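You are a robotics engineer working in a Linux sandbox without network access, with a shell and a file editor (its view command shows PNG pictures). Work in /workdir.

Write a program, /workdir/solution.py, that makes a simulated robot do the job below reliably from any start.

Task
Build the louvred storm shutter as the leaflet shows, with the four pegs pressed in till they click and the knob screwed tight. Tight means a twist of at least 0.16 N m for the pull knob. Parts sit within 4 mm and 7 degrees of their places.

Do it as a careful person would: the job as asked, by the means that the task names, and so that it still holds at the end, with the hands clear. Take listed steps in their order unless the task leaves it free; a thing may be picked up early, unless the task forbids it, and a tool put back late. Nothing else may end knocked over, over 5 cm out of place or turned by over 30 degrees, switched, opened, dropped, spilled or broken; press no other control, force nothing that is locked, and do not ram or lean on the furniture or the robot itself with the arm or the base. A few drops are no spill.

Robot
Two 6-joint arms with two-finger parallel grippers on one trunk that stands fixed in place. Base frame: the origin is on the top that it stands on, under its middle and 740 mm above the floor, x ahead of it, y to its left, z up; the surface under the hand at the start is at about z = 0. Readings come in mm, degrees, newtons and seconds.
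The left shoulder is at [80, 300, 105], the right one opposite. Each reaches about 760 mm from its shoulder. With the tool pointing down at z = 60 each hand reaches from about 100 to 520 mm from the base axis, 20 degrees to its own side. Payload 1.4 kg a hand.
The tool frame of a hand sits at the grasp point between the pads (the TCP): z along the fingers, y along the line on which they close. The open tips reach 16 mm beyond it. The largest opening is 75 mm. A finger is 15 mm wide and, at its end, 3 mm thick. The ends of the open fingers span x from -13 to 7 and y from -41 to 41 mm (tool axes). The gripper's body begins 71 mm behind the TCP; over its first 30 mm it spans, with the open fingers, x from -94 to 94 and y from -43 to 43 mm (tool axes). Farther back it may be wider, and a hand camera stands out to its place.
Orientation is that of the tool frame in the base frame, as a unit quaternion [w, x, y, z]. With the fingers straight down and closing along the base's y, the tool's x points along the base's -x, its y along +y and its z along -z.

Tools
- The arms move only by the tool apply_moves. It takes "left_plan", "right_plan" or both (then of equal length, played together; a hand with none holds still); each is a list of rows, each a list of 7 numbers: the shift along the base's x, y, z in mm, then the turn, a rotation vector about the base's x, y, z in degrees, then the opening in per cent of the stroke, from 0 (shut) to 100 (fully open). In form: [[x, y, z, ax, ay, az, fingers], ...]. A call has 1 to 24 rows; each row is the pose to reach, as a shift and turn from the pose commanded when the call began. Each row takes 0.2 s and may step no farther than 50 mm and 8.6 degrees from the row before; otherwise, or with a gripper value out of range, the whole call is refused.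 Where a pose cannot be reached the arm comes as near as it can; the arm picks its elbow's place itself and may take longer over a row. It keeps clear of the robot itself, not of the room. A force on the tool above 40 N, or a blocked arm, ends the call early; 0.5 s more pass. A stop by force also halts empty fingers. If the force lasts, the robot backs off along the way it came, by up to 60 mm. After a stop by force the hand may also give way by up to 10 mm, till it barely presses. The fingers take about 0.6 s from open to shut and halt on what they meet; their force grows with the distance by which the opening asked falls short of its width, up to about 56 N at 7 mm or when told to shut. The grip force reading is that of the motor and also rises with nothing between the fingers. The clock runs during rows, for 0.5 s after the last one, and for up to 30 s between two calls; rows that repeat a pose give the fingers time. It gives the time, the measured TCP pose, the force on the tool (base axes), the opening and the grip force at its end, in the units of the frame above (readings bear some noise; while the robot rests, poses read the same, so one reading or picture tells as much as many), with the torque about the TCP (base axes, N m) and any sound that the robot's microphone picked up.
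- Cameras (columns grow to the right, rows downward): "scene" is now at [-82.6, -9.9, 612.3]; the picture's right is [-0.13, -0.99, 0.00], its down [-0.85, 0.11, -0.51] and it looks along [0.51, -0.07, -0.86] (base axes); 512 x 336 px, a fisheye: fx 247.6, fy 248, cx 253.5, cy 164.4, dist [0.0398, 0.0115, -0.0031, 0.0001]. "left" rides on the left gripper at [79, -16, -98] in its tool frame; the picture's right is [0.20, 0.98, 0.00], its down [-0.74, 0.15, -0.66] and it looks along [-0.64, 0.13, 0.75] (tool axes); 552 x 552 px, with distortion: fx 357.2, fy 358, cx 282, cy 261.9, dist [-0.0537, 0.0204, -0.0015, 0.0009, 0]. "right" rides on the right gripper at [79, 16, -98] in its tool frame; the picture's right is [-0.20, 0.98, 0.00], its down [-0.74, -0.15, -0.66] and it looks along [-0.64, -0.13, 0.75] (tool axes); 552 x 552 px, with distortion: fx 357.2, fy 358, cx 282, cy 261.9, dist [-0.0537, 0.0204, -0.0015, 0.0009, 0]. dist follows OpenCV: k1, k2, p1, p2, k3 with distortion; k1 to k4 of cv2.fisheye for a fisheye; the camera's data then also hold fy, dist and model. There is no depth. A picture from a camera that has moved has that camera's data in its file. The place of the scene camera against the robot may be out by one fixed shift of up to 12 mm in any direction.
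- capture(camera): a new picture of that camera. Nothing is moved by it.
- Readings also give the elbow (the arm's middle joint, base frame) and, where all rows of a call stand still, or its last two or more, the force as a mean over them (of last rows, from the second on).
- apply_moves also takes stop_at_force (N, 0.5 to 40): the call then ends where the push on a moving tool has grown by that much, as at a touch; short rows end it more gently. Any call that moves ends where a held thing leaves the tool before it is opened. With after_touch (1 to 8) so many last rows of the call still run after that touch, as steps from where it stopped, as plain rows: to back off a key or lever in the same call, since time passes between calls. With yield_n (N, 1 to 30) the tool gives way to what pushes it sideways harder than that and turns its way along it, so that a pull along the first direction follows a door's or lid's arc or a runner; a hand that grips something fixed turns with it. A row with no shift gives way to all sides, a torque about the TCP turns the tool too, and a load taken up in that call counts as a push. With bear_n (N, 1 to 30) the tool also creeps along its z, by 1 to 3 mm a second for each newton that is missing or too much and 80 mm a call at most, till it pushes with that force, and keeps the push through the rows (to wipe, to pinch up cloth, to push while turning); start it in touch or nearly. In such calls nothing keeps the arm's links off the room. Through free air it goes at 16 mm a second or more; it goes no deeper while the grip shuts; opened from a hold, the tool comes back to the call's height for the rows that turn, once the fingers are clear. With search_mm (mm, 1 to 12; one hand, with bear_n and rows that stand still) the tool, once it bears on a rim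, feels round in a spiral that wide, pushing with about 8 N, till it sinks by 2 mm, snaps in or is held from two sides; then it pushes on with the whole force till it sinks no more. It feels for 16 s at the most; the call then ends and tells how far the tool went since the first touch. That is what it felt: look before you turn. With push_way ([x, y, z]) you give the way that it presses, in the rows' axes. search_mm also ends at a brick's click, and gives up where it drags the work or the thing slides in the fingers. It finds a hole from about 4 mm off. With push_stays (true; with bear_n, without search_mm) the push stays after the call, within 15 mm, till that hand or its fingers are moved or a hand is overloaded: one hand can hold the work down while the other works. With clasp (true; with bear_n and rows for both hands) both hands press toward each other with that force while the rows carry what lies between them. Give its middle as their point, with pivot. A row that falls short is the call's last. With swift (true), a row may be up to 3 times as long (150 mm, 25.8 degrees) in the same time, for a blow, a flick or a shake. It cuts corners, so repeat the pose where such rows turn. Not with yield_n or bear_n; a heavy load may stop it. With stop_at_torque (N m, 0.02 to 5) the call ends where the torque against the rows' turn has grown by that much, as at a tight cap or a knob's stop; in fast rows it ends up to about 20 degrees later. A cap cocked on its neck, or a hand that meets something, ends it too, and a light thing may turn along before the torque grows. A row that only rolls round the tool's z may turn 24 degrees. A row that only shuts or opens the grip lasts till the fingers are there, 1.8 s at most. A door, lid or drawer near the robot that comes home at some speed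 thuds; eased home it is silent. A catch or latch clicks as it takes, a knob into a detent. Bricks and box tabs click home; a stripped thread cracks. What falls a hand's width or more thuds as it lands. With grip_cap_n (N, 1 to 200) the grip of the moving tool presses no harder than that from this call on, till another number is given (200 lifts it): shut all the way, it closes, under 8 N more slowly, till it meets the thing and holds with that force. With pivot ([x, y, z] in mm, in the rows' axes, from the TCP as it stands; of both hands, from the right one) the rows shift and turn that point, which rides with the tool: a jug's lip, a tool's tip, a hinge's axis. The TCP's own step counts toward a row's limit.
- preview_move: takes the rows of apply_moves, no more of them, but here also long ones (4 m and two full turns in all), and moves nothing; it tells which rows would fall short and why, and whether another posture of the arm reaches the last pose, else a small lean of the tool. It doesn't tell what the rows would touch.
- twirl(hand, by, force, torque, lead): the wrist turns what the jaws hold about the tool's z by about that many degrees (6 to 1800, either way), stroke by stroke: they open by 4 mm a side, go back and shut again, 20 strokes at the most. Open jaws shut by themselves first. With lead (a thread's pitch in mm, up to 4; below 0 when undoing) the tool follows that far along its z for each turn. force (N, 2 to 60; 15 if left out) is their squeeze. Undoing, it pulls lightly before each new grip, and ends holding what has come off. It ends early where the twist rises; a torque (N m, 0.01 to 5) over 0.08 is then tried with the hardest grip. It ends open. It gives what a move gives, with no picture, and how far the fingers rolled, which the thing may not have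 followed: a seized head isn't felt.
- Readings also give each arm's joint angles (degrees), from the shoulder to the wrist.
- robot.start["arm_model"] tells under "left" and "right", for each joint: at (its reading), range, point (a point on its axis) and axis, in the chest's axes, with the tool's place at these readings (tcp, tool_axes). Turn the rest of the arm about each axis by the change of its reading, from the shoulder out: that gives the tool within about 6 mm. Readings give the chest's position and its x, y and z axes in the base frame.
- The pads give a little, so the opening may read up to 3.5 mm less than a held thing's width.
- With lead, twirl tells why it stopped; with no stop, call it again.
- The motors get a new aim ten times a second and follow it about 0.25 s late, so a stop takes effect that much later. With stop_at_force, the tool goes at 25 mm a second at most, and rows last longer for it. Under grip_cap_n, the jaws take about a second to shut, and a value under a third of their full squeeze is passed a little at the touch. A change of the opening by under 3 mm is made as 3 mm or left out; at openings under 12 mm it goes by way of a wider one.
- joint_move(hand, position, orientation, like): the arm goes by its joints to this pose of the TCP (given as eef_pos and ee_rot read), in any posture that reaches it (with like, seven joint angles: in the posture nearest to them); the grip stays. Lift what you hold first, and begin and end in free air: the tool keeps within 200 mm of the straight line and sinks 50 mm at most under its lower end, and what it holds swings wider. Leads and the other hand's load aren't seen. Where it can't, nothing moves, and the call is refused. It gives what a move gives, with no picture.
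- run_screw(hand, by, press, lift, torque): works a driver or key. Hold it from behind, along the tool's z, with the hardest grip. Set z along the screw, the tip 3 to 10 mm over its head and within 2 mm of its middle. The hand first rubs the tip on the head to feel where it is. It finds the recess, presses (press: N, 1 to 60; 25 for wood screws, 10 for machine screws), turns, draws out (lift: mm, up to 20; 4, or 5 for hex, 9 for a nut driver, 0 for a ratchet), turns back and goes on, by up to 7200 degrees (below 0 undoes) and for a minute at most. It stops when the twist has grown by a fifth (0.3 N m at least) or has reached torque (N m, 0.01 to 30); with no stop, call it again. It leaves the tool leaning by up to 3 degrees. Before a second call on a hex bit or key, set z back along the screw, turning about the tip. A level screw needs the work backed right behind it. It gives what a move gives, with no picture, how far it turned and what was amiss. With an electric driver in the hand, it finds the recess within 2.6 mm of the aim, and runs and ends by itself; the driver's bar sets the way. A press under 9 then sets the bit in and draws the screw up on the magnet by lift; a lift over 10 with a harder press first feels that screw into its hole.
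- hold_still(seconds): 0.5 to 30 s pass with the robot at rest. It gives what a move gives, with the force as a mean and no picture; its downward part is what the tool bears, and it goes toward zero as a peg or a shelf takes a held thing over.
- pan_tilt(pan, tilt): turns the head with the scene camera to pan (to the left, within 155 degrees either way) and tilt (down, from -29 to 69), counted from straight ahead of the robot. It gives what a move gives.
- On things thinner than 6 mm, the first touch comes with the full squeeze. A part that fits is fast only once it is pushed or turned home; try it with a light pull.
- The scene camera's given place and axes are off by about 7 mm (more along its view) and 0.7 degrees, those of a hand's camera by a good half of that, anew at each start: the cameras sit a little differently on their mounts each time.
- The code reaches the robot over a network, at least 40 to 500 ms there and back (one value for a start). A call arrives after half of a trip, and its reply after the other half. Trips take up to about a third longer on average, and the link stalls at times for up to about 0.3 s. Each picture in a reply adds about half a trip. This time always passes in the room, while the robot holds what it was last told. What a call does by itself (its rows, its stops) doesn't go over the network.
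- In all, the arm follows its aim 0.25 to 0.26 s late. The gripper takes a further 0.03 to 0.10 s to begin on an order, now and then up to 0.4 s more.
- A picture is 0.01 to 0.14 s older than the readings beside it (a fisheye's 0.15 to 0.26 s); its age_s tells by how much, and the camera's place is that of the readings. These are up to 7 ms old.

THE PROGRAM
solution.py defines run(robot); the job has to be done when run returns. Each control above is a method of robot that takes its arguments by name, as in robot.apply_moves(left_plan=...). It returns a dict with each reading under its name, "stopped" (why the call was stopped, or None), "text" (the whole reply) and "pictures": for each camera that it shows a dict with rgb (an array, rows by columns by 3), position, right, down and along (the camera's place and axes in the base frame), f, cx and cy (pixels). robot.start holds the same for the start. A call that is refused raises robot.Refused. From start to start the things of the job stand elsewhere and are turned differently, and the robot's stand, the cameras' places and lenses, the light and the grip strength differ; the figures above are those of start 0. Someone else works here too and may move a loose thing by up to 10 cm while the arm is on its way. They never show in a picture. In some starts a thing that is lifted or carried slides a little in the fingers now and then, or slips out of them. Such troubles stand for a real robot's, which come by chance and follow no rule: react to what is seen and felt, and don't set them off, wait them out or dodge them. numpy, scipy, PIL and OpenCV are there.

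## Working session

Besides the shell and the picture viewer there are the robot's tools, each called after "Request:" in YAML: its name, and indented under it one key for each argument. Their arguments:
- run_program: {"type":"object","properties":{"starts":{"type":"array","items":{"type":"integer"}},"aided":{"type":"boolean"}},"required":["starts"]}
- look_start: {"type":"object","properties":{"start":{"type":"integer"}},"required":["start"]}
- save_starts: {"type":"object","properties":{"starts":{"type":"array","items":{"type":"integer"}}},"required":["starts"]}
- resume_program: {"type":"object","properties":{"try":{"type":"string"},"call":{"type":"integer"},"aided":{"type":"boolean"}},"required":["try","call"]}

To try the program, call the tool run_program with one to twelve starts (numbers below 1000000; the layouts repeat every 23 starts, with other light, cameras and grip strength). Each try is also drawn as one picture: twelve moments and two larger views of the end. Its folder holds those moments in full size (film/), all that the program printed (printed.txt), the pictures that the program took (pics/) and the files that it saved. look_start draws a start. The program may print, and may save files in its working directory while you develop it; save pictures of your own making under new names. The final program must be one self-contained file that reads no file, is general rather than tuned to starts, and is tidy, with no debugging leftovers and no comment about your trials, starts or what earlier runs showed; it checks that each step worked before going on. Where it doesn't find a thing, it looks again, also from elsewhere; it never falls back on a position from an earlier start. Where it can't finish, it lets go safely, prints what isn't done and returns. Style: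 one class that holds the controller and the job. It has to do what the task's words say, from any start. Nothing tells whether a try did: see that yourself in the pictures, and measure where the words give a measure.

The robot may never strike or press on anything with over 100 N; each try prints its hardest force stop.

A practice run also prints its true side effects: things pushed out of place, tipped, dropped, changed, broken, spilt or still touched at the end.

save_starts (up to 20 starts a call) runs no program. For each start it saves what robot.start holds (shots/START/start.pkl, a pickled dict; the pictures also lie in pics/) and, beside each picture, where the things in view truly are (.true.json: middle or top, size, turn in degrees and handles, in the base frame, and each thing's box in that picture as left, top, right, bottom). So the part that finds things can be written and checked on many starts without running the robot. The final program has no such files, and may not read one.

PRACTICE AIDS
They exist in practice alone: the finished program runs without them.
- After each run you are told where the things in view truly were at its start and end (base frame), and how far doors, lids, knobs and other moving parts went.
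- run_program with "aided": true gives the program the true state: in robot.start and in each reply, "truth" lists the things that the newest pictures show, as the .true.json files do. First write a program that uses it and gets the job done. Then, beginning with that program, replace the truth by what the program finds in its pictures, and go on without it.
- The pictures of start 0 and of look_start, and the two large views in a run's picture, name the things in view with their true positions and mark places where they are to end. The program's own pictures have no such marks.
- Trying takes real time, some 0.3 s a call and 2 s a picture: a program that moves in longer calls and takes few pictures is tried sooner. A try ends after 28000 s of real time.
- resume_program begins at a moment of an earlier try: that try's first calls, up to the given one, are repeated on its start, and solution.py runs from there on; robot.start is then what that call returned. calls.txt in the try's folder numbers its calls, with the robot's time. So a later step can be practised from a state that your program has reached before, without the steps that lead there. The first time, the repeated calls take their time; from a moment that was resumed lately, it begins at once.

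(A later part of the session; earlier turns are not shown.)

```bash
cd /workdir/dev; cat p7_job.py
```

```text
    # ------------------------------------------------------------ planning how a part gets to its seat

    def tools_at(self, place, grasp):
        """The tool poses for a grasp at a place; a round part is only ever held with level jaws."""
        tools = place.poses @ grasp.pose
        return tools[np.abs(tools[:, 2, 1]) < 0.13] if place.kind.round else tools

    def best_tool(self, arm, room, place, grasp):
        """The easiest tool pose for a grasp at a place: (effort, pose)."""
        tools, best = self.tools_at(place, grasp), (math.inf, None)
        awkward = self.ease(arm, tools)
        for n in np.argsort(awkward):
            if awkward[n] >= best[0]:
                break
            T = tools[n]
            if isinstance(place, Seat):
                effort = self.effort(arm, room, T, [place.away], grasp.width + 6)
            else:
                effort = self.effort(arm, room, T, [place.away, -55 * T[:3, 2]], grasp.opening)
            best = min(best, (effort, T), key=lambda option: option[0])
        return best

    def free_places(self, part, count):
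        """Places picked at random where the part can lie on the bench, well apart from everything."""
        kind, places = part.shape, []
        room = Room(None, [thing for thing in self.things if thing is not part])
        outline = kind.points[::1 + len(kind.points) // 40]
        for _ in range(15 * count):
            row, column = self.random.integers([50, 0], [330, MAP.shape[1]])
            rest = kind.rests[0] if kind.round else kind.rests[self.random.integers(len(kind.rests))]
            pose = shift(MAP[row, column] + 1.0 * Z) @ turn(Z * self.random.uniform(0, 360)) @ rest
            reach = min(length(pose[:3, 3] - arm_base(hand)) for hand in HANDS)
            if (reach < 480 and self.bench[row, np.clip(column + np.array([-90, 90]), 0, MAP.shape[1] - 1)].all()
                    and room.distances(apply(pose, outline)).min() > 35):
                places.append(Place(kind, pose))
                if len(places) == count:
                    break
        return places

    def meeting(self, kind, giver, given, taker, taken):
        """How one hand can offer its part to the other: (effort, the giver's tool pose, the taker's grasp)."""
        random, options = np.random.default_rng(1), []
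        offers = np.tile(np.eye(4), (3000, 1, 1))
        offers[:, :3, :3] = Rotation.random(3000, random).as_matrix()
        offers[:, :3, 3] = random.uniform([200, -130, 140], [400, 130, 220], (3000, 3))
        slack = np.minimum(*(joint_room(giver.joints(offers @ shift(-back * Z), rough=True)) for back in (0, 50)))
        offers, slack = offers[slack > 10], slack[slack > 10]
        fingers = tool_balls(giver.hand, given.opening, given.pose)
        for pose in kind.turns @ taken.pose:
            if between(fingers, tool_balls(taker.hand, taken.opening + 6, pose)) > 22:
                tools = offers @ inverse(given.pose) @ pose
                both = np.minimum.reduce([slack] + [joint_room(taker.joints(tools @ shift(-back * Z), rough=True))
                                                    for back in (0, 60)])
                options += [(20 / both[n], offers[n], tools[n], pose) for n in np.flatnonzero(both > 10)]
        rooms = [self.room(arm, self.loose(kind), alone=True) for arm in (giver, taker)]
        for effort, offer, tool, pose in sorted(options, key=lambda option: option[0])[:40]:
            giving, taking = giver.joints(offer, rough=True), taker.joints(tool, rough=True)
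            if (rooms[0].clearance(giving, given.width, (kind, inverse(given.pose))) > 35
                    and rooms[1].clearance(taking, taken.opening) > 35
                    and between(giver.balls(giving, given.opening), taker.balls(taking, taken.opening + 6)) > 20):
                return effort, offer, Grasp(pose, taken.width, taken.cost, taken.final)
        return math.inf, None, None

    def plan(self, part, seat, relays):
        """The cheapest chain of holds (arm, grasp) and places from where the part is to its seat: (cost, chain)."""
        kind = part.shape
        holder = next((arm for arm in self.arms if arm.load is part), None)
        places = [Place(kind, part.pose), seat, *self.free_places(part, relays)]
        holds = [(holder, Grasp(inverse(holder.hold), holder.grasp.width, 0, holder.grasp.final))] if holder else []
        holds += itertools.product(self.arms, kind.grasps)
        nodes, rooms = places + holds, {arm: self.room(arm, [part], alone=True) for arm in self.arms}
        poses, spots = np.array([place.poses for place in places]), np.array([place.pose[:3, 3] for place in places])
        detours = (cdist(spots, spots[:2]).sum(1) - length(spots[1] - spots[0])) / 500
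        costs = np.full((len(nodes), len(nodes)), np.inf)
        for n, (arm, grasp) in enumerate(holds, len(places)):
            tools = poses @ grasp.pose
            usable = (tools[..., 2, 2] < 0) & ((np.abs(tools[..., 2, 1]) < 0.13) | (not kind.round))
            awkward = np.full(usable.shape, np.inf)
            awkward[usable] = self.ease(arm, tools[usable])
            costs[:len(places), n] = awkward.min(1) + grasp.cost
            costs[n, :len(places)] = awkward.min(1) + detours + 3
            costs[n, 1] = awkward[1].min() if grasp.final else np.inf
            for m, (taker, taken) in enumerate(holds, len(places)):
                if taker is not arm and not kind.round:
                    costs[n, m] = 5 + taken.cost + 6 * (kind is STRIP and taken.final)
        if holder:
            costs[0], costs[:, len(places)] = np.inf, np.inf
            costs[0, len(places)] = 0.01

        def checked_cost(a, b):
            if min(a, b) >= len(places):
                return costs[a, b] + self.meeting(kind, *nodes[a], *nodes[b])[0]
            if a == 0 and holder:
                return costs[a, b]
            place, (arm, grasp) = nodes[min(a, b)], nodes[max(a, b)]
            effort = self.best_tool(arm, rooms[arm], place, grasp)[0]
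            return effort + (grasp.cost if a < b else 0 if place is seat else detours[b] + 3)

        path = cheapest_path(costs, checked_cost, 500)
        if path is None:
            return math.inf, []
        return sum(costs[edge] for edge in zip(path, path[1:])), [nodes[n] for n in path]

    def best_plan(self, parts, seat):
        """The part that gets to the seat most easily, and its chain; places on the bench are tried if need be."""
        options = []
        for relays in (0, 120, 400):
            options += [(*self.plan(part, seat, relays), part) for part in parts]
            cost, chain, part = min(options, key=lambda option: option[0])
            if cost < (math.inf if relays else 12 if seat.kind is SLAT else 7):
                return part, chain
        raise Setback(f"no hand can bring a {seat.kind.name} to its seat")

    # ------------------------------------------------------------ taking, passing on and putting down

    def close_on(self, arm, part, grasp):
        """Shuts the fingers on the part, which comes to lie square between the pads."""
        self.grip(arm, 0)
        if not grasp.width - 4.5 < arm.width < grasp.width + 2:
            print('  closed to', arm.width)
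            self.grip(arm, grasp.opening)
            part.sure = False
            raise Setback(f"the {arm.hand} hand missed the {part.shape.name}")
        hold = inverse(arm.pose()) @ part.pose
        hold = max(hold @ part.shape.turns, key=lambda T: np.trace(T[:3, :3] @ grasp.pose[:3, :3]))
        across = hold[:3, :3] @ grasp.pose[:3, 1]
        hold = shift(PAD) @ turn(np.degrees(cross(across, Y))) @ shift(-PAD) @ hold
        hold[1, 3] = inverse(grasp.pose)[1, 3]
        arm.load, arm.hold, arm.grasp = part, hold, grasp
        arm.carry()

    def let_go(self, arm, opening):
        arm.load = None
        self.grip(arm, opening)

    def reach_for(self, arm, part, T, together=False):
        """Brings the open fingers round the part; their pose T follows it as it is seen from ever nearer."""
        self.travel(arm, arm.joints(T @ shift(-60 * Z)), together)
        for mm, standoff, pace in ((3, 25, 0.6), (1, 0, 0.3)):
            before = part.pose
            if not self.measure(arm, self.photograph(arm), part, part.doubt(mm)):
                part.sure = False
                raise Setback(f"the {part.shape.name} is not where it was")
            step = gap(before, part.pose) * ([1, 1, 1, 0, 0, 1] if part.shape.round else 1)
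            T = nudged(before, step) @ inverse(before) @ T
            self.glide(arm, T @ shift(-standoff * Z), pace)
        if length(gap(arm.pose(), T)[:3]) > 7:
            arm.barred.append(arm.q)
            part.sure = False
            raise Setback(f"something is in the way of the {arm.hand} hand")
        self.settle(arm, T, 1.0)

    def pick(self, arm, part, grasp):
        place = Place(part.shape, part.pose)
        arm.opening = grasp.opening
        self.reach_for(arm, part, self.best_tool(arm, self.room(arm, [part], alone=True), place, grasp)[1])
        self.close_on(arm, part, grasp)
        self.glide(arm, shift(place.away) @ arm.pose(), free=False)
        self.see_load(arm, self.photograph(arm))

    def put_down(self, arm, place):
        part, grasp = arm.load, Grasp(inverse(arm.hold), arm.grasp.width)
        T = self.best_tool(arm, self.room(arm, alone=True), place, grasp)[1]
        goal = T @ arm.hold
        self.travel(arm, arm.joints(shift(40 * Z) @ T))
        self.see_load(arm, self.photograph(arm))
        T = goal @ inverse(arm.hold)
        T[2, 3] -= min(apply(T, TIP_CORNERS)[:, 2].min(), 0) + 1
        self.glide(arm, T, 0.25, free=False)
        self.let_go(arm, grasp.opening)
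        part.pose, part.sure = shift(-Z * part.lowest()) @ part.pose, False
        self.glide(arm, arm.pose() @ shift(-55 * Z), 0.5)
        self.measure(arm, self.photograph(arm), part, part.doubt(3), 0.7)

    def hand_over(self, giver, taken):
        taker, part = self.other(giver), giver.load
        given = Grasp(inverse(giver.hold), giver.grasp.width)
        _, offer, taken = self.meeting(part.shape, giver, given, taker, taken)
        self.travel(giver, giver.joints(offer))
        self.grip(giver, 0)
        self.see_load(giver, self.photograph(giver))
        taker.opening = taken.opening + 6
        self.reach_for(taker, part, part.pose @ taken.pose, together=True)
        self.close_on(taker, part, taken)
        self.let_go(giver, given.opening + 2)
        self.glide(giver, giver.pose() @ shift(-50 * Z), 0.6)
        self.see_load(taker, self.photograph(taker))

    def candidates(self, kind):
        """Loose parts of a kind that a hand's camera has seen closely; it looks for one if there is none."""
        for _ in range(kind.count + 4):
            if kind is SLAT and not self.slots:
                racks = self.all_of(RACK)
                self.look_at(racks[0].pose[:3, 3] + 40 * Z, 280, racks[0]) if racks else self.survey()
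                continue
            parts = sorted(self.loose(kind), key=lambda part: part.pose[1, 3])[:1 if kind is SLAT else None]
            unsure = [part for part in parts if not part.sure]
            if not parts:
                self.seek(kind)
            elif unsure:
                self.look_at(unsure[0].pose[:3, 3], 200 if kind.round else 290, unsure[0])
                if unsure[0] in self.things and not unsure[0].sure:
                    self.forget(unsure[0])
            else:
                return parts
        raise Setback(f"no {kind.name} is to be made out")

    def fetch(self, seat):
        """Gets a part for the seat into a hand that can put it there: (arm, the part's pose on letting go)."""
        for _ in range(8):
            holder = next((arm for arm in self.arms if arm.load), None)
            part, chain = self.best_plan([holder.load] if holder else self.candidates(seat.kind), seat)
            if not holder:
                self.pick(chain[1][0], part, chain[1][1])
            elif chain[2] is seat:
                return holder, self.best_tool(holder, self.room(holder, alone=True), seat, chain[1][1])[1] @ holder.hold
            elif isinstance(chain[2], Place):
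                self.put_down(holder, chain[2])
            else:
                self.hand_over(holder, chain[2][1])
        raise Setback(f"the {seat.kind.name} does not come to hand as it should")
```

```bash
cd /workdir/dev; cat p8_build.py dbg.py x11.py ck.py lg.sh
```

```text
    # ------------------------------------------------------------ seating the parts

    def line_up(self, arm, goal, tolerance):
        """Brings the load to the goal by eye."""
        for _ in range(5):
            picture = self.photograph(arm)
            self.see_load(arm, picture)
            seen = self.see_frame(arm, picture)
            corners = arm.load.shape.corners
            miss = np.linalg.norm(apply(arm.load.pose, corners) - apply(goal, corners), axis=1).max()
            print('  miss', round(miss, 1), gap(arm.load.pose, goal))
            self.settle(arm, goal @ inverse(arm.hold), 0.6)
            if seen and miss < tolerance:
                return
        raise Setback(f"the {arm.load.shape.name} does not line up")

    def lower(self, arm, goal, up, pace=0.25):
        """Takes the load to the goal, and gives by how much it stays short of it."""
        self.glide(arm, goal @ inverse(arm.hold), pace, free=False)
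        print('  lowered', gap(goal, arm.load.pose))
        return (arm.load.pose[:3, 3] - goal[:3, 3]) @ up

    def deepest(self, arm, home, up, opening, least):
        """How far short of home the load has to be let go, for the fingers to open freely."""
        room = self.room(arm, alone=True)
        return next((short for short in np.arange(least, 20, 0.5)
                     if room.clearance(arm.joints(shift(up * short) @ home @ inverse(arm.hold)), opening) > 1), 20)

    def check_seated(self, arm, part, home, doubt):
        """Looks how far the part that belongs at home is off it: (shift, turn) in the frame's axes."""
        picture = self.photograph(arm)
        self.see_frame(arm, picture)
        part.pose = home
        if not self.measure(arm, picture, part, doubt):
            part.sure = False
            raise Setback(f"the {part.shape.name} is not in its seat")
        off = gap(inverse(self.frame.pose) @ home, inverse(self.frame.pose) @ part.pose)
        print('  seated', off)
        return off

    def insert_slat(self, arm, seat, goal):
        slat, up = arm.load, seat.up
        home = seat.home @ inverse(seat.pose) @ goal
        self.travel(arm, arm.joints(shift(up * 85) @ home @ inverse(arm.hold)))
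        self.line_up(arm, shift(up * 64) @ home, 4)
        for short in (34, self.deepest(arm, home, up, 12, 5)):
            if self.lower(arm, shift(up * short) @ home, up) > 6:
                self.lower(arm, shift(up * 64) @ home, up)
                raise Setback("the slat does not go into its slots")
        self.let_go(arm, 14)
        self.glide(arm, shift(up * 50) @ arm.pose(), 0.5)
        self.check_seated(arm, slat, home, slat.doubt(1.5))
        seat.part = slat

    def lay_strip(self, arm, seat, goal):
        """Sets the strip's near end down, draws it against the end rail, and then lowers the far end."""
        strip, home = arm.load, seat.home @ inverse(seat.pose) @ goal
        near = home[:3, 0] * np.sign(inverse(arm.hold)[0, 3])
        inward = unit((self.frame.pose[:3, 3] - home[:3, 3]) * [1, 1, 0])
        heel = shift(home[:3, 3] + 147 * near - 6 * Z)

        def staged(rise, ahead, aside, lean):
            return shift(rise * Z + ahead * near + aside * inward) @ heel @ turn(cross(Z, near) * lean) @ inverse(heel) @ home

        self.travel(arm, arm.joints(staged(40, -5, 3, 3) @ inverse(arm.hold)))
        for _ in range(3):
            self.line_up(arm, staged(18, -5, 3, 3), 3)
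            for stage in ((1.5, -5, 3, 3), (1.5, 4, 2.5, 3), (2, 3.5, 2.5, -0.7), (2, 2, 0.3, -0.7)):
                self.lower(arm, staged(*stage), Z, 0.15)
            picture = self.photograph(arm)
            self.see_load(arm, picture)
            self.see_frame(arm, picture)
            ends = apply(strip.pose @ inverse(home), heel[:3, 3] - np.outer([0, 294], near))
            print('  now', gap(home, strip.pose), ends[:, 2])
            if (ends[:, 2] < [RAIL_TOP - 2, RAIL_TOP - 3.5]).all():
                break
            self.lower(arm, staged(18, 0, 3, 3), Z)
        else:
            raise Setback("the cover strip does not go down between the rails")
        self.let_go(arm, 28)
        self.glide(arm, shift(45 * Z + 25 * near) @ arm.pose(), 0.5)
        self.check_seated(arm, strip, home, spread(home, [2, 2, 0.3], [0.3, 0.1, 0.5]))
        seat.part = strip

    def start_peg(self, arm, seat, goal):
        """Stands the peg in its hole."""
        peg = arm.load
        home = seat.home @ inverse(seat.pose) @ goal
        self.travel(arm, arm.joints(shift(Z * 60) @ home @ inverse(arm.hold)))
        self.line_up(arm, shift(Z * 42) @ home, 8)
        for attempt in range(4):
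            self.line_up(arm, shift(Z * 30) @ home, 1.2)
            if self.lower(arm, shift(Z * 13) @ home, Z, 0.08) < 5:
                break
            self.photograph(arm)
            self.lower(arm, shift(Z * 30) @ home, Z)
        else:
            raise Setback("the peg does not find its hole")
        self.photograph(arm)
        self.let_go(arm, 30)
        self.glide(arm, shift(Z * 15) @ arm.pose() @ shift(-30 * Z), 0.4)
        self.check_seated(arm, peg, shift(Z * 8) @ home, spread(home, [1, 1, 5], 2))
        seat.part = peg

    def press_peg(self, seat):
        """Presses on the peg's head with shut fingertips, harder and harder till it clicks."""
        peg, options = seat.part, []
        top = seat.home[:3, 3] + 8 * Z
        tools = combined(shift(top), fan(Z, range(0, 360, 15)), fan(Y, (-11,)), DOWN, shift([-5, 0, -15]))
        for arm in self.arms:
            room = self.room(arm, [peg], alone=True)
            for T in tools:
                effort = self.effort(arm, room, T, [50 * Z], 0)
                if effort < math.inf:
                    J = carried(top - T[:3, 3]) @ jacobian(arm.hand, arm.joints(T))
                    options.append((effort + np.abs(J[2, 3:]).sum() * 5, len(options), arm, T))
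        if not options:
            raise Setback("no hand can press the peg")
        arm, T = min(options)[2:]
        arm.opening = 30
        self.travel(arm, arm.joints(shift(Z * 50) @ T))
        picture = self.photograph(arm)
        self.see_frame(arm, picture)
        self.measure(arm, picture, peg, spread(peg.pose, [1, 1, 4], 2))
        proud = peg.pose[2, 3] - seat.home[2, 3]
        print('  proud', proud, gap(seat.home, peg.pose))
        arm.opening = 0
        self.glide(arm, shift(Z * (proud + 12)) @ T)
        self.settle(arm, shift(Z * (proud + 5)) @ T)
        self.glide(arm, T, 0.1, free=False)
        q = arm.joints(T)
        J = carried(top - T[:3, 3]) @ jacobian(arm.hand, q)
        for newtons in (5, 10, 15, 20, 25, 30):
            lead = np.degrees(-newtons * np.degrees(J[2]) / 1000 / arm.STIFFNESS)
            reply = self.sweep(arm, [q + arm.lag(q, np.sign(lead) * (np.abs(lead) > 0.3)) + lead], 0.2)
            print('  press', newtons, gap(T, arm.pose()), reply[arm.hand + '_wrist_force'], reply.keys() if newtons == 5 else '')
            if 'click' in reply['text']:
                break
        self.sweep(arm, [q], 0.3)
        arm.opening = 0
        self.glide(arm, shift(Z * 20) @ T, free=False)
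        arm.opening = 30
        self.glide(arm, shift(Z * 50) @ T, free=False)
        self.check_seated(arm, peg, seat.home, spread(seat.home, [0.5, 0.5, 2], 1))

    def fit_peg(self, arm, seat, goal):
        self.start_peg(arm, seat, goal)
        self.press_peg(seat)

    def screw_knob(self, arm, seat, goal):
        knob = arm.load
        home = seat.home @ inverse(seat.pose) @ goal
        self.travel(arm, arm.joints(shift(Z * 50) @ home @ inverse(arm.hold)))
        self.line_up(arm, shift(Z * 30) @ home, 8)
        self.line_up(arm, shift(Z * 15) @ home, 1.2)
        self.lower(arm, shift(Z * 2) @ home, Z, 0.08)
        self.photograph(arm)
        for _ in range(3):
            reply = self.take_readings(self.robot.twirl(hand=arm.hand, by=1800, force=15, torque=0.25, lead=1.0))
            print('  twirl', reply['text'])
            self.photograph(arm)
            if reply['stopped']:
                break
        arm.load, arm.aim, arm.aim_known, arm.opening = None, forward(arm.hand, arm.q), False, 45
        self.glide(arm, shift(Z * 45) @ arm.pose(), free=False)
        self.check_seated(arm, knob, home, spread(home, [1, 1, 3], 2))
        seat.part = knob

    # ------------------------------------------------------------ the job

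    def lay_out_seats(self):
        """The seats in the leaflet's order."""
        F, lean = self.frame.pose, turn(X * SLOT_LEAN)
        self.seats = [Seat(f"slat {n + 1}", SLAT, F @ shift([0, 102 - SLOT_PITCH * n, 23.9]) @ lean, (F @ lean)[:3, 2], 10, 75)
                      for n in range(SLAT.count)]
        self.seats += [Seat(f"cover strip {n + 1}", STRIP, F @ shift([x, 0, COMB_TOP + 6]) @ turn(Z * 90), Z, 5, 40)
                       for n, x in enumerate((89.25, -89.25))]
        self.seats += [Seat(f"peg {n + 1}", PEG, F @ shift(hole + 19.6 * Z), Z, 13, 45) for n, hole in enumerate(PEG_HOLES)]
        self.seats += [Seat("knob", KNOB, F @ shift([0, 159, RAIL_TOP + 14]), Z, 5, 45)]

    def recover(self):
        """After a setback: notes a part that was lost, and gets the hands out of harm's way."""
        for arm in self.arms:
            if arm.load and arm.width < arm.grasp.width - 4.5:
                part, arm.load = arm.load, None
                self.forget(part)
            if arm.pose()[2, 3] < 100:
                try:
                    self.glide(arm, shift(50 * Z) @ arm.pose(), free=False)
                except Setback:
                    pass

    def fill(self, seat):
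        arm, goal = self.fetch(seat)
        {SLAT: self.insert_slat, STRIP: self.lay_strip, PEG: self.fit_peg, KNOB: self.screw_knob}[seat.kind](arm, seat, goal)

    def persist(self, step, *arguments, tries=4):
        for left in reversed(range(tries)):
            try:
                return step(*arguments)
            except Setback as setback:
                print('SETBACK', setback)
                self.recover()
                if not left:
                    raise

    def prepare(self):
        for arm in self.arms:
            self.reset_aim(arm)
        self.persist(self.survey)
        self.lay_out_seats()
        for arm in self.arms:
            self.persist(self.calibrate, arm)

    def build(self):
        self.prepare()
        for seat in self.seats:
            self.persist(self.fill, seat)


# ======== development only
import pickle, time, traceback, os
np.set_printoptions(precision=2, suppress=True, linewidth=170)
_print = print; LOG = []
def print(*a): LOG.append(' '.join(map(str, a)))
import io, base64, zlib
class Counted:
    def __init__(s, robot, n=0): s.robot, s.calls, s.start, s.Refused = robot, n, robot.start, robot.Refused
    def __getattr__(s, name):
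        f = getattr(s.robot, name)
        def call(**k): s.calls += 1; return f(**k)
        return call
def statics():
    d = {}
    for k, v in globals().items():
        if isinstance(v, Shape) or k in ('Arm', 'Thing', 'Seat', 'Place', 'Grasp'): d[k] = v
    return d
def dump(state):
    ids = {id(v): k for k, v in statics().items()}
    def conv(o):
        if id(o) in ids: return ('static', ids[id(o)])
        if isinstance(o, (Arm, Thing, Place, Grasp)):
            if id(o) not in seen: seen[id(o)] = len(objs); objs.append(None); objs[seen[id(o)]] = (type(o).__name__, conv(o.__dict__))
            return ('obj', seen[id(o)])
        if isinstance(o, dict): return ('dict', [(conv(k), conv(v)) for k, v in o.items()])
        if isinstance(o, (list, tuple, set)): return (type(o).__name__, [conv(v) for v in o])
        return ('raw', o)
    seen, objs = {}, []; top = conv(state)
    return zlib.compress(pickle.dumps((top, objs)))
def undump(blob):
    top, objs = pickle.loads(zlib.decompress(blob)); S = statics(); made = [object.__new__(S[k]) for k, _ in objs]
    def conv(o):
        k, v = o
        return {'static': lambda: S[v], 'obj': lambda: made[v], 'dict': lambda: {conv(a): conv(b) for a, b in v}, 'raw': lambda: v,
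                'list': lambda: [conv(a) for a in v], 'tuple': lambda: tuple(conv(a) for a in v), 'set': lambda: {conv(a) for a in v}}[k]()
    for m, (_, d) in zip(made, objs): m.__dict__.update(conv(d))
    return conv(top)
CK = None
class Dev(ShutterBuilder):
    def checkpoint(s, name):
        if not hasattr(s.robot, 'calls'): return
        state = {k: v for k, v in s.__dict__.items() if k not in ('robot', 'grippers', 'pans', 'pic', 'last', 'seen')}
        open(f'ck_{s.robot.calls}_{name.replace(" ", "")}.bin', 'wb').write(dump(state))
    def fill(s, seat):
        s.checkpoint(seat.name); print(seat.name, f't{s.t:.0f} call{s.robot.calls}'); super().fill(seat)
    def restore(s):
        s.__dict__.update(undump(base64.b64decode(CK))); s.robot.calls = CK_CALL
    n = 0; t = 0; truth = {}; store = []; texts = []; moves = []
    def take_readings(s, reply):
        s.t = reply['t']; s.last = reply; s.texts.append(reply['text'])
        return super().take_readings(reply)
    def photograph(s, arm):
        s.flush()
        data = s.robot.capture(camera=arm.hand)
        s.seen = data.get('truth', [])
        data = data['pictures'][arm.hand]
        p = Picture(data, arm.pose() @ arm.mount, s.balances.get(arm.hand)); s.balances[arm.hand] = p.balance
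        s.n += 1; p.fits = []; p.tag = f'{s.n} {arm.hand[0]} t{s.t:.0f}'; s.pic = p
        s.store.append(dict(n=s.n, hand=arm.hand, data=data, pose=p.pose, balance=p.balance, width=arm.width, tool=arm.pose(), q=arm.q, meas=[]))
        return p
    def play(s, arm, aims, **o):
        q0 = arm.q
        try: return super().play(arm, aims, **o)
        finally:
            extra = [l for l in s.last['text'].split('\n') if not l.startswith(('t:', 'left_', 'right_', 'chest', 'head')) and 'joints allow' not in l]
            s.moves.append(f"t{s.t:.1f} {arm.hand[0]} rows{len(aims)} q{arm.q.round(1)} lead{(aims[-1] - arm.q).round(1)} p{arm.pose()[:3, 3].round(1)} F{s.last[arm.hand + '_wrist_force']} w{arm.width} {' '.join(extra)}")
            if extra: print('   TEXT', s.t, extra)
    def flush(s):
        p = getattr(s, 'pic', None)
        if p is None: return
        im = np.clip(p.rgb[..., ::-1] * 1.2, 0, 255).astype(np.uint8).copy()
        for f in p.fits:
            if hasattr(f, 'marks'):
                for x, g in zip(f.marks[0], f.marks[2]):
                    cv2.circle(im, tuple(np.round(np.clip(x, -999, 999) * 8).astype(int).tolist()), 8, (0, 255, 0) if g else (0, 0, 255), -1, cv2.LINE_AA, 3)
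        if not p.fisheye: im = im[::-1, ::-1].copy()
        cv2.putText(im, p.tag, (5, 24), 0, .9, (0, 255, 255), 2)
        cv2.imwrite(f'd{s.n:03d}.jpg', im); s.pic = None
    def measure(s, arm, picture, thing, doubt, **kw):
        g = thing.pose.copy(); c0 = picture.pose.copy(); t0 = time.process_time(); real = picture.fit; fits = []
        def spy(*a, **k): fits.append(real(*a, **k)); return fits[-1]
        picture.fit = spy; f = super().measure(arm, picture, thing, doubt, **kw); del picture.fit
        b = f or max(fits, key=Fit.worth); picture.fits.append(b); name = name_of(thing.shape)
        s.store[-1]['meas'].append(dict(name=name, guess=g, doubt=doubt, cam=c0, fit=b.pose, ok=f is not None, count=b.count, share=b.share))
        print(f'   #{s.n} {arm.hand[0]} {name}{"*" if thing is arm.load else ""} {"ok" if f else "NO"} n{b.count} {b.share:.2f}/{b.ends:.1f} x{len(fits)} d', gap(g, b.pose).round(1), f'{time.process_time() - t0:.1f}s')
        return f
    def settle(s, arm, goal, *a, **k):
        t = s.t; e = gap(arm.pose(), goal); ok = super().settle(arm, goal, *a, **k)
        if VERBOSE: print(f'   settle {arm.hand[0]} {ok} {s.t - t:.0f}s', e.round(1), '->', gap(arm.pose(), goal).round(1))
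        return ok
    def route(s, arm, goal, room):
        t0 = time.process_time(); p = super().route(arm, goal, room)
        if VERBOSE or p is None: print(f'   route {arm.hand[0]} t{s.t:.0f}', goal.round(), None if p is None else len(p), f'{time.process_time() - t0:.1f}s')
        return p
    def overview(s):
        s.flush(); p = super().overview(); s.n += 1; p.fits = []; p.tag = f'{s.n} scene t{s.t:.0f}'; s.pic = p
        return p
    def survey(s):
        super().survey()
        print('  survey', [(name_of(t.shape), t.pose[:2, 3].round().tolist()) for t in s.things if t.shape in (FRAME, STRIP, PEG, KNOB, RACK, BLOCK, REST, LEAFLET)])
    def best_plan(s, parts, seat):
        t0 = time.process_time(); part, chain = super().best_plan(parts, seat)
        gs = seat.kind.grasps
        print('  plan', '>'.join('@' + str(c.pose[:2, 3].round()) if isinstance(c, Place) else c[0].hand[0].upper() + str(gs.index(c[1]) if c[1] in gs else 'h') for c in chain), f't{s.t:.0f} {time.process_time() - t0:.1f}s')
        return part, chain
    def forget(s, part):
        print('  forget', part.shape.name, part.pose[:3, 3].round()); super().forget(part)
    def look_at(s, point, distance, target=None):
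        print('  look_at', point.round(), target and target.shape.name); super().look_at(point, distance, target)
def name_of(shape): return getattr(shape, 'name', '?')
VERBOSE = False
def run(robot):
    if CK and 'left_joint angles' not in robot.start: robot.start = robot.hold_still(seconds=0.5)
    d = Dev(Counted(robot))
    if CK: d.restore()
    try: d.build()
    except Exception: print(traceback.format_exc()[-500:])
    d.flush(); print('END t', d.t); open('log.txt', 'w').write('\n'.join(LOG) + '\n'); _print('\n'.join(l for l in LOG if not l.startswith('  '))[-300:])
    open('moves.txt', 'w').write('\n'.join(d.moves)); open('texts.txt', 'w').write('\n\n'.join(d.texts))
    pickle.dump(d.store, open('store.pkl', 'wb'))
class Dev(Dev):
    def build(s):
        if not CK: s.prepare()
        for seat in s.seats[7:]:
            if seat.name == 'peg 1' and not s.all_of(REST): s.survey()
            if not seat.part: s.persist(s.fill, seat, tries=2)
import sys,glob,base64
# ck.py RUN seatname -> ck_.py
f=sorted(glob.glob(f'/workdir/runs/*{sys.argv[1]}*/ck_*_{sys.argv[2]}.bin'),key=lambda f:int(f.split('ck_')[1].split('_')[0]))[int(sys.argv[3]) if len(sys.argv)>3 else 0]
n=int(f.split('ck_')[1].split('_')[0]); open('/workdir/dev/ck_.py','w').write(f'CK = {base64.b64encode(open(f,"rb").read())!r}\nCK_CALL = {n}\n'); print(f.split('/')[3],'call',n)
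# lg.sh RUN from to : compact log
cut -c1-${4:-130} /workdir/runs/*$1*/log.txt | sed -n "$2,$3p" | grep -v 'frame ok' | sed 's/  */ /g; s/\[ /[/g; s/ [0-9.]*s$//; s/cover //'
```

```bash
cd /workdir/runs/024_start16; grep -n -A9 "proud" log.txt | cut -c1-420 | head -30; grep -n "snap" moves.txt | cut -c1-250; n=$(grep -n "snap" moves.txt | head -1 | cut -d: -f1); sed -n "$((n-7)),$((n+3))p" moves.txt | sed 's/  */ /g' | cut -c1-200; grep -B22 -A3 "snap" texts.txt | tail -28 | cut -c1-200
```

```text
105:  proud 7.948556342386368 [   1.81   -2.25    7.95   -0.7     2.94 -119.89]
106-  press 5 [ 2.85  0.34  5.64 -0.09 -0.93 -0.15] [3.5, -0.4, 13.9] dict_keys(['stopped', 'text', 't', 'left_eef_pos', 'left_ee_rot', 'left_wrist_force', 'left_torque', 'left_width', 'left_finger_force', 'left_joint angles', 'left_elbow', 'right_eef_pos', 'right_ee_rot', 'right_wrist_force', 'right_torque', 'right_width', 'right_finger_force', 'right_joint angles', 'right_elbow', "left joints allow a turn about the
107-  press 10 [-2.91  2.16  0.03  0.4   0.49 -0.11] [0.1, 0.7, 13.2] 
108-   TEXT 434.1 ['heard: snap']
109-  press 15 [-3.41  2.57 -2.09  0.58  0.86 -0.09] [-0.3, 0.9, 16.1] 
110-  press 20 [-4.91  2.9  -4.39  0.66  1.24 -0.09] [1.9, 1.8, 20.5] 
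111-  press 25 [-5.93  3.43 -7.58  0.89  1.9  -0.07] [1.9, 1.3, 23.8] 
112-  press 30 [-6.14  3.19 -9.12  0.84  2.12 -0.09] [2.1, 0.5, 29.4] 
113-   #42 l frame ok n161 0.95/1.0 x1 d [-0.2  0.9 -0.4  0.   0.1  0. ] 0.1s
114-   #42 l peg ok n32 0.84/0.8 x1 d [-0.3  0.3 -2.  -0.1 -0.1  0. ] 0.0s
122:t434.1 l rows4 q[12.7 15.3 95.3 57.4 96.8 24. ] lead[ 0.1  4.6  3.6  1.7 -0.3  0.3] p[407.7 233.8  82.8] F[-0.3, 0.9, 16.1] w0.0 heard: snap
t420.1 l rows3 q[12.4 15.1 92.1 59.8 96.5 24.3] lead[-0.4 -1.7 1.2 -1.7 -0.9 -0.7] p[412.3 231.2 97.4] F[5.9, -2.5, 1.7] w0.0 
t421.4 l rows2 q[12.3 15. 92.1 59.7 96.4 24.2] lead[-0.3 -1.7 1.3 -1.6 -0.8 -0.6] p[412.7 231.5 98. ] F[6.8, -3.2, 2.7] w0.0 
t422.9 l rows3 q[12.7 14.8 92.6 59.8 96.4 24.3] lead[ 0.1 -1.6 1. 1.1 -0.8 -0.7] p[410.6 231.7 96.9] F[5.8, -1.1, 0.2] w0.0 
t424.3 l rows2 q[12.7 14.7 92.4 59.9 96.4 24.3] lead[ 0.3 -1.5 -1. 1.1 -0.8 -0.7] p[410.7 231.7 97.9] F[-0.6, 0.2, -4.2] w0.0 
t428.2 l rows15 q[12.7 14.8 93.7 57.5 96.4 24. ] lead[ 0.4 1.4 2.3 -2.2 -0.8 -0.4] p[414.6 231.2 92.7] F[4.5, 0.1, 12.3] w0.0 
t430.6 l rows7 q[12.7 14.8 94.2 57.1 96.5 24. ] lead[ 0.1 2.7 2.8 1.3 -0. 0.3] p[414. 231.6 90.5] F[3.5, -0.4, 13.9] w0.0 
t432.3 l rows4 q[12.7 15. 95.2 57.4 96.7 24. ] lead[ 0.1 3.7 2.7 1.4 -0.2 0.3] p[408.2 233.4 84.9] F[0.1, 0.7, 13.2] w0.0 
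t434.1 l rows4 q[12.7 15.3 95.3 57.4 96.8 24. ] lead[ 0.1 4.6 3.6 1.7 -0.3 0.3] p[407.7 233.8 82.8] F[-0.3, 0.9, 16.1] w0.0 heard: snap
t435.8 l rows4 q[12.7 15.4 95.7 57.3 96.8 24. ] lead[ 0.1 5.7 4.1 2.2 -0.3 0.3] p[406.2 234.2 80.5] F[1.9, 1.8, 20.5] w0.0 
t437.5 l rows4 q[12.7 15.9 95.8 57.4 96.9 24. ] lead[ 0.1 6.4 5. 2.5 -0.4 0.3] p[405.2 234.7 77.3] F[1.9, 1.3, 23.8] w0.0 
t439.2 l rows4 q[12.7 16.1 95.9 57.3 96.8 24. ] lead[ 0.1 7.4 5.8 3. -0.3 0.3] p[405. 234.4 75.8] F[2.1, 0.5, 29.4] w0.0 

t: 434.1
left_eef_pos: [402.8, 224.6, 85.2]
left_ee_rot: [0.118, -0.103, 0.987, 0.022]
left_wrist_force: [-0.3, 0.9, 16.1]
left_torque: [-0.13, 0.19, 0.0]
left_width: 0.0
left_finger_force: 39.5
left_joint angles: [12.7, 15.3, 0.0, 95.3, 57.4, 96.8, 24.0]
left_elbow: [148.2, 280.1, 360.0]
right_eef_pos: [250.5, -301.3, 213.2]
right_ee_rot: [0.34, 0.008, 0.94, 0.0]
right_wrist_force: [1.8, 1.4, 2.1]
right_torque: [0.03, -0.13, 0.02]
right_width: 29.7
right_finger_force: 0.2
right_joint angles: [-0.5, -40.5, 0.0, 115.8, 64.9, 90.0, 0.5]
right_elbow: [-90.9, -299.1, 306.1]
left joints allow a turn about the tool's z of: [150.0, -90.0]
chest position: [0.2, -0.0, 105.1]
chest axes: [[1.0, 0.0, 0.0002], [0.0, 1.0, 0.0001], [-0.0002, -0.0001, 1.0]]
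head pan, tilt: [0.0, 55.9]
heard: snap

t: 435.8
left_eef_pos: [401.3, 224.8, 83.1]
```

```bash
cd /workdir/dev; grep -E "seated|now|lowered|miss|SETBACK|plan" ../runs/024_start16/log.txt | sed 's/  */ /g; s/\[ /[/g' | cut -c1-110 | head -50; cat t15.py; cat off.py | head -80
```

```text
 plan @[300. -166.]>R1>@[410. 95.] t111 0.1s
 plan @[294. -167.]>Rh>@[410. 95.] t132 0.0s
 miss 22.7 [-0.41 2.07 -20.55 0.78 0.08 0.15]
 miss 7.5 [1.1 2.04 5.88 0.47 -0.65 0.22]
 miss 2.4 [0.52 -0.32 1.72 0.14 -0.07 -0.27]
 lowered [0.05 0.2 3.02 0.09 -0.3 0.17]
 lowered [-0.62 2.93 1.33 0.21 -0.1 0.19]
 lowered [2.52 2.1 3.78 1.18 -0.25 -0.1 ]
 lowered [0.05 1.23 2.49 0.35 -0.15 0.06]
 now [-0.19 -1.4 2.38 -0.45 -0.13 0.02] [45.15 42.82]
 seated [-0.49 -0.94 -0.01 0.03 -0.04 0.15]
 plan @[292. -220.]>R2>@[231. 94.] t180 0.0s
 plan @[292. -220.]>Rh>@[231. 94.] t206 0.0s
 miss 22.1 [-3.67 4.42 -19.97 0.57 0.15 0.56]
 miss 1.3 [0.86 0.69 -0.08 0.12 -0.13 -0.08]
 lowered [0.94 -0.64 -0.52 -0.03 -0.06 -0.28]
 lowered [-1.84 3.58 0.19 0.28 -0.16 0.08]
 lowered [1.09 2.44 2.45 1.12 0.16 -0.2 ]
 lowered [1.53 1.1 1.2 0.65 -0.22 0.01]
 now [1.97 -1.51 1.01 -0.17 -0.18 -0.06] [43.04 42.19]
 seated [2.21 -0.97 0.04 0.01 0. 0.12]
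 plan @[440. -304.]>R0>@[409. 231.] t296 0.1s
 plan @[441. -303.]>Rh>@[409. 231.] t322 0.0s
 miss 20.7 [-4.57 4.08 -19.66 -0.26 0.37 0.56]
 miss 2.3 [0.01 0.27 2.25 0.12 0.01 -0.01]
 miss 11.4 [-0.25 -0.11 -11.42 0. -0.06 0.06]
 miss 0.8 [0.36 -0.34 -0.57 -0.1 0.23 -0.06]
 lowered [-0.41 0.76 9.84 0.45 -0.5 0.03]
 lowered [-0.78 0.33 -2.93 -0.1 0.07 0.05]
 miss 3.2 [0.14 -0.61 3.14 0.09 0.01 -0.05]
 miss 1.2 [-0.4 -0.01 -1.01 -0.15 0.24 0.08]
 lowered [-0.06 0.39 1.17 -0. 0.09 0.01]
 seated [1.36 -0.75 2.74 1.41 1.61 0.09]
 seated [-0.27 0.22 -1.95 -0.04 -0.08 0. ]
 plan @[495. -280.]>R2>@[411. -42.] t447 0.1s
 plan @[495. -279.]>Rh>@[411. -42.] t463 0.0s
 miss 16.7 [0.47 1.54 -16.54 0.34 -0.36 0.01]
 miss 0.9 [-0.36 0.19 -0.43 0.54 0.5 -0.03]
 miss 12.9 [-0.77 -0.38 -12.8 0.38 0.62 -0.09]
 miss 1.4 [-1.05 -0.24 0.15 0.22 0.57 0.09]
 miss 0.7 [0.29 0.63 0.06 -0.04 -0.05 0.02]
 lowered [0.22 -0.06 -0.5 0.05 -0.05 -0.02]
 seated [0.58 -0.96 4.14 0.69 -0.47 -0.04]
SETBACK no hand can press the peg
 plan @[471. -102.]>R2>@[411. -42.] t518 0.1s
 plan @[470. -102.]>Rh>@[411. -42.] t541 0.0s
 miss 19.0 [0.15 2.58 -18.66 0.97 0.53 0.15]
 miss 8.6 [-2.77 0.43 -7.32 0.93 2.33 0.05]
 miss 5.6 [-2.24 0.21 -4.75 0.37 1.16 0.11]
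 miss 16.4 [-1.53 0.76 -16.1 0.52 1.03 0.05]
from off import *
for n in map(int,sys.argv[1:]):
    b=layout(n); line=f'{n:2d}:'; t0=time.time()
    for seat in b.seats:
        parts=sorted(b.loose(seat.kind),key=lambda p:p.pose[1,3])[:1 if seat.kind is SLAT else None]
        if not parts: line+=' -'; continue
        try:
            part,chain=b.best_plan(parts,seat); line+=' '+chain_text(b,chain); part.pose=seat.home; seat.part=part
        except Setback as e:
            line+=' FAIL'+str(parts[0].pose[:2,3].round()); parts[0].pose=seat.home; seat.part=parts[0]
        if seat.name in('slat 7','cover strip 2','peg 4'): line+=' |'
    print(line,f'{time.time()-t0:.0f}s',flush=True)
# offline harness: loads the dev parts
import pickle,glob,json,os,sys,time
for f in ('p1_geom','p2_vision','p3_things','p4_arm'): pass
exec(''.join(open(f'/workdir/dev/{f}.py').read() for f in ('p1_geom','p2_vision','p3_things','p4_arm','p5_motion','p6_seeing','p7_job','p8_build')))
np.set_printoptions(precision=2,suppress=True,linewidth=170)
class FakeRobot:
    Refused=KeyError
    def __init__(s,q): s.start={h+'_joint angles':np.insert(q,2,0) for h in HANDS}; s.start.update({h+'_width':75. for h in HANDS}); s.start['text']=''
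def grid(ims,cols,out='/workdir/v/a.png'):
    ims=list(ims)
    H=max(i.shape[0] for i in ims);W=max(i.shape[1] for i in ims)
    ims=[cv2.copyMakeBorder(i,0,H-i.shape[0],0,W-i.shape[1],0) for i in ims]
    while len(ims)%cols: ims.append(ims[0]*0)
    cv2.imwrite(out,np.vstack([np.hstack(ims[i:i+cols]) for i in range(0,len(ims),cols)]))
def mapimage(b,pics,k=.6):
    best=np.ones(MAP.shape[:2]); im=np.zeros(MAP.shape,np.float32)
    for p in pics:
        px=p.project(MAP+12*Z); off=np.abs(2*px/(p.size-1)-1).max(-1); u=off<best; best[u]=off[u]; im[u]=p.sample(p.rgb,px)[u]
    im=np.clip(im[...,::-1]*1.3,0,255).astype(np.uint8)
    for t in b.things:
        if t.shape in (TRUNK,FRAME): continue
        for so in t.shape.solids[:1 if t.shape is LEAFLET else 9]:
            P=(apply(t.pose,so)[:,1::-1]-MAP[0,0,1::-1])/CELL
            cv2.polylines(im,[cv2.convexHull((P*8).astype(np.int32))],True,(0,255,0) if t.shape is not PEG else (255,255,0),1,cv2.LINE_AA,3)
    c=int((b.frame.pose[1,3]+1100)/2); im=im[:,max(c-390,0):c+300]
    return cv2.resize(im[::-1,::-1],None,fx=k,fy=k,interpolation=cv2.INTER_AREA)

SH={k.name:k for k in (FRAME,SLAT,STRIP,PEG,KNOB,RACK,BLOCK,REST,LEAFLET)}; SH.update(trunk=TRUNK,wall=WALL,holder=HOLDER,battens=BATTENS,stud=STUD)
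def layout(n):
    b=ShutterBuilder(FakeRobot(RAISED)); L=pickle.load(open(f'/workdir/dev/lay{n}.pkl','rb')); b.bench=L[-1][1]
    b.things=[Thing(SH[k],T) for k,T in L[:-1]]; b.frame=b.all_of(FRAME)[0]; b.lay_out_seats()
    for a in b.arms: a.errors*=0
    if b.all_of(RACK): b.unpack(b.all_of(RACK)[0])
    return b
def chain_text(b,chain):
    o=[]
    for c in chain[1:-1]:
        if isinstance(c,Place): o.append('@')
        else:
            gs=chain[0].kind.grasps; o.append(c[0].hand[0].upper()+str(gs.index(c[1]) if c[1] in gs else 'h'))
    return '>'.join(o)
```

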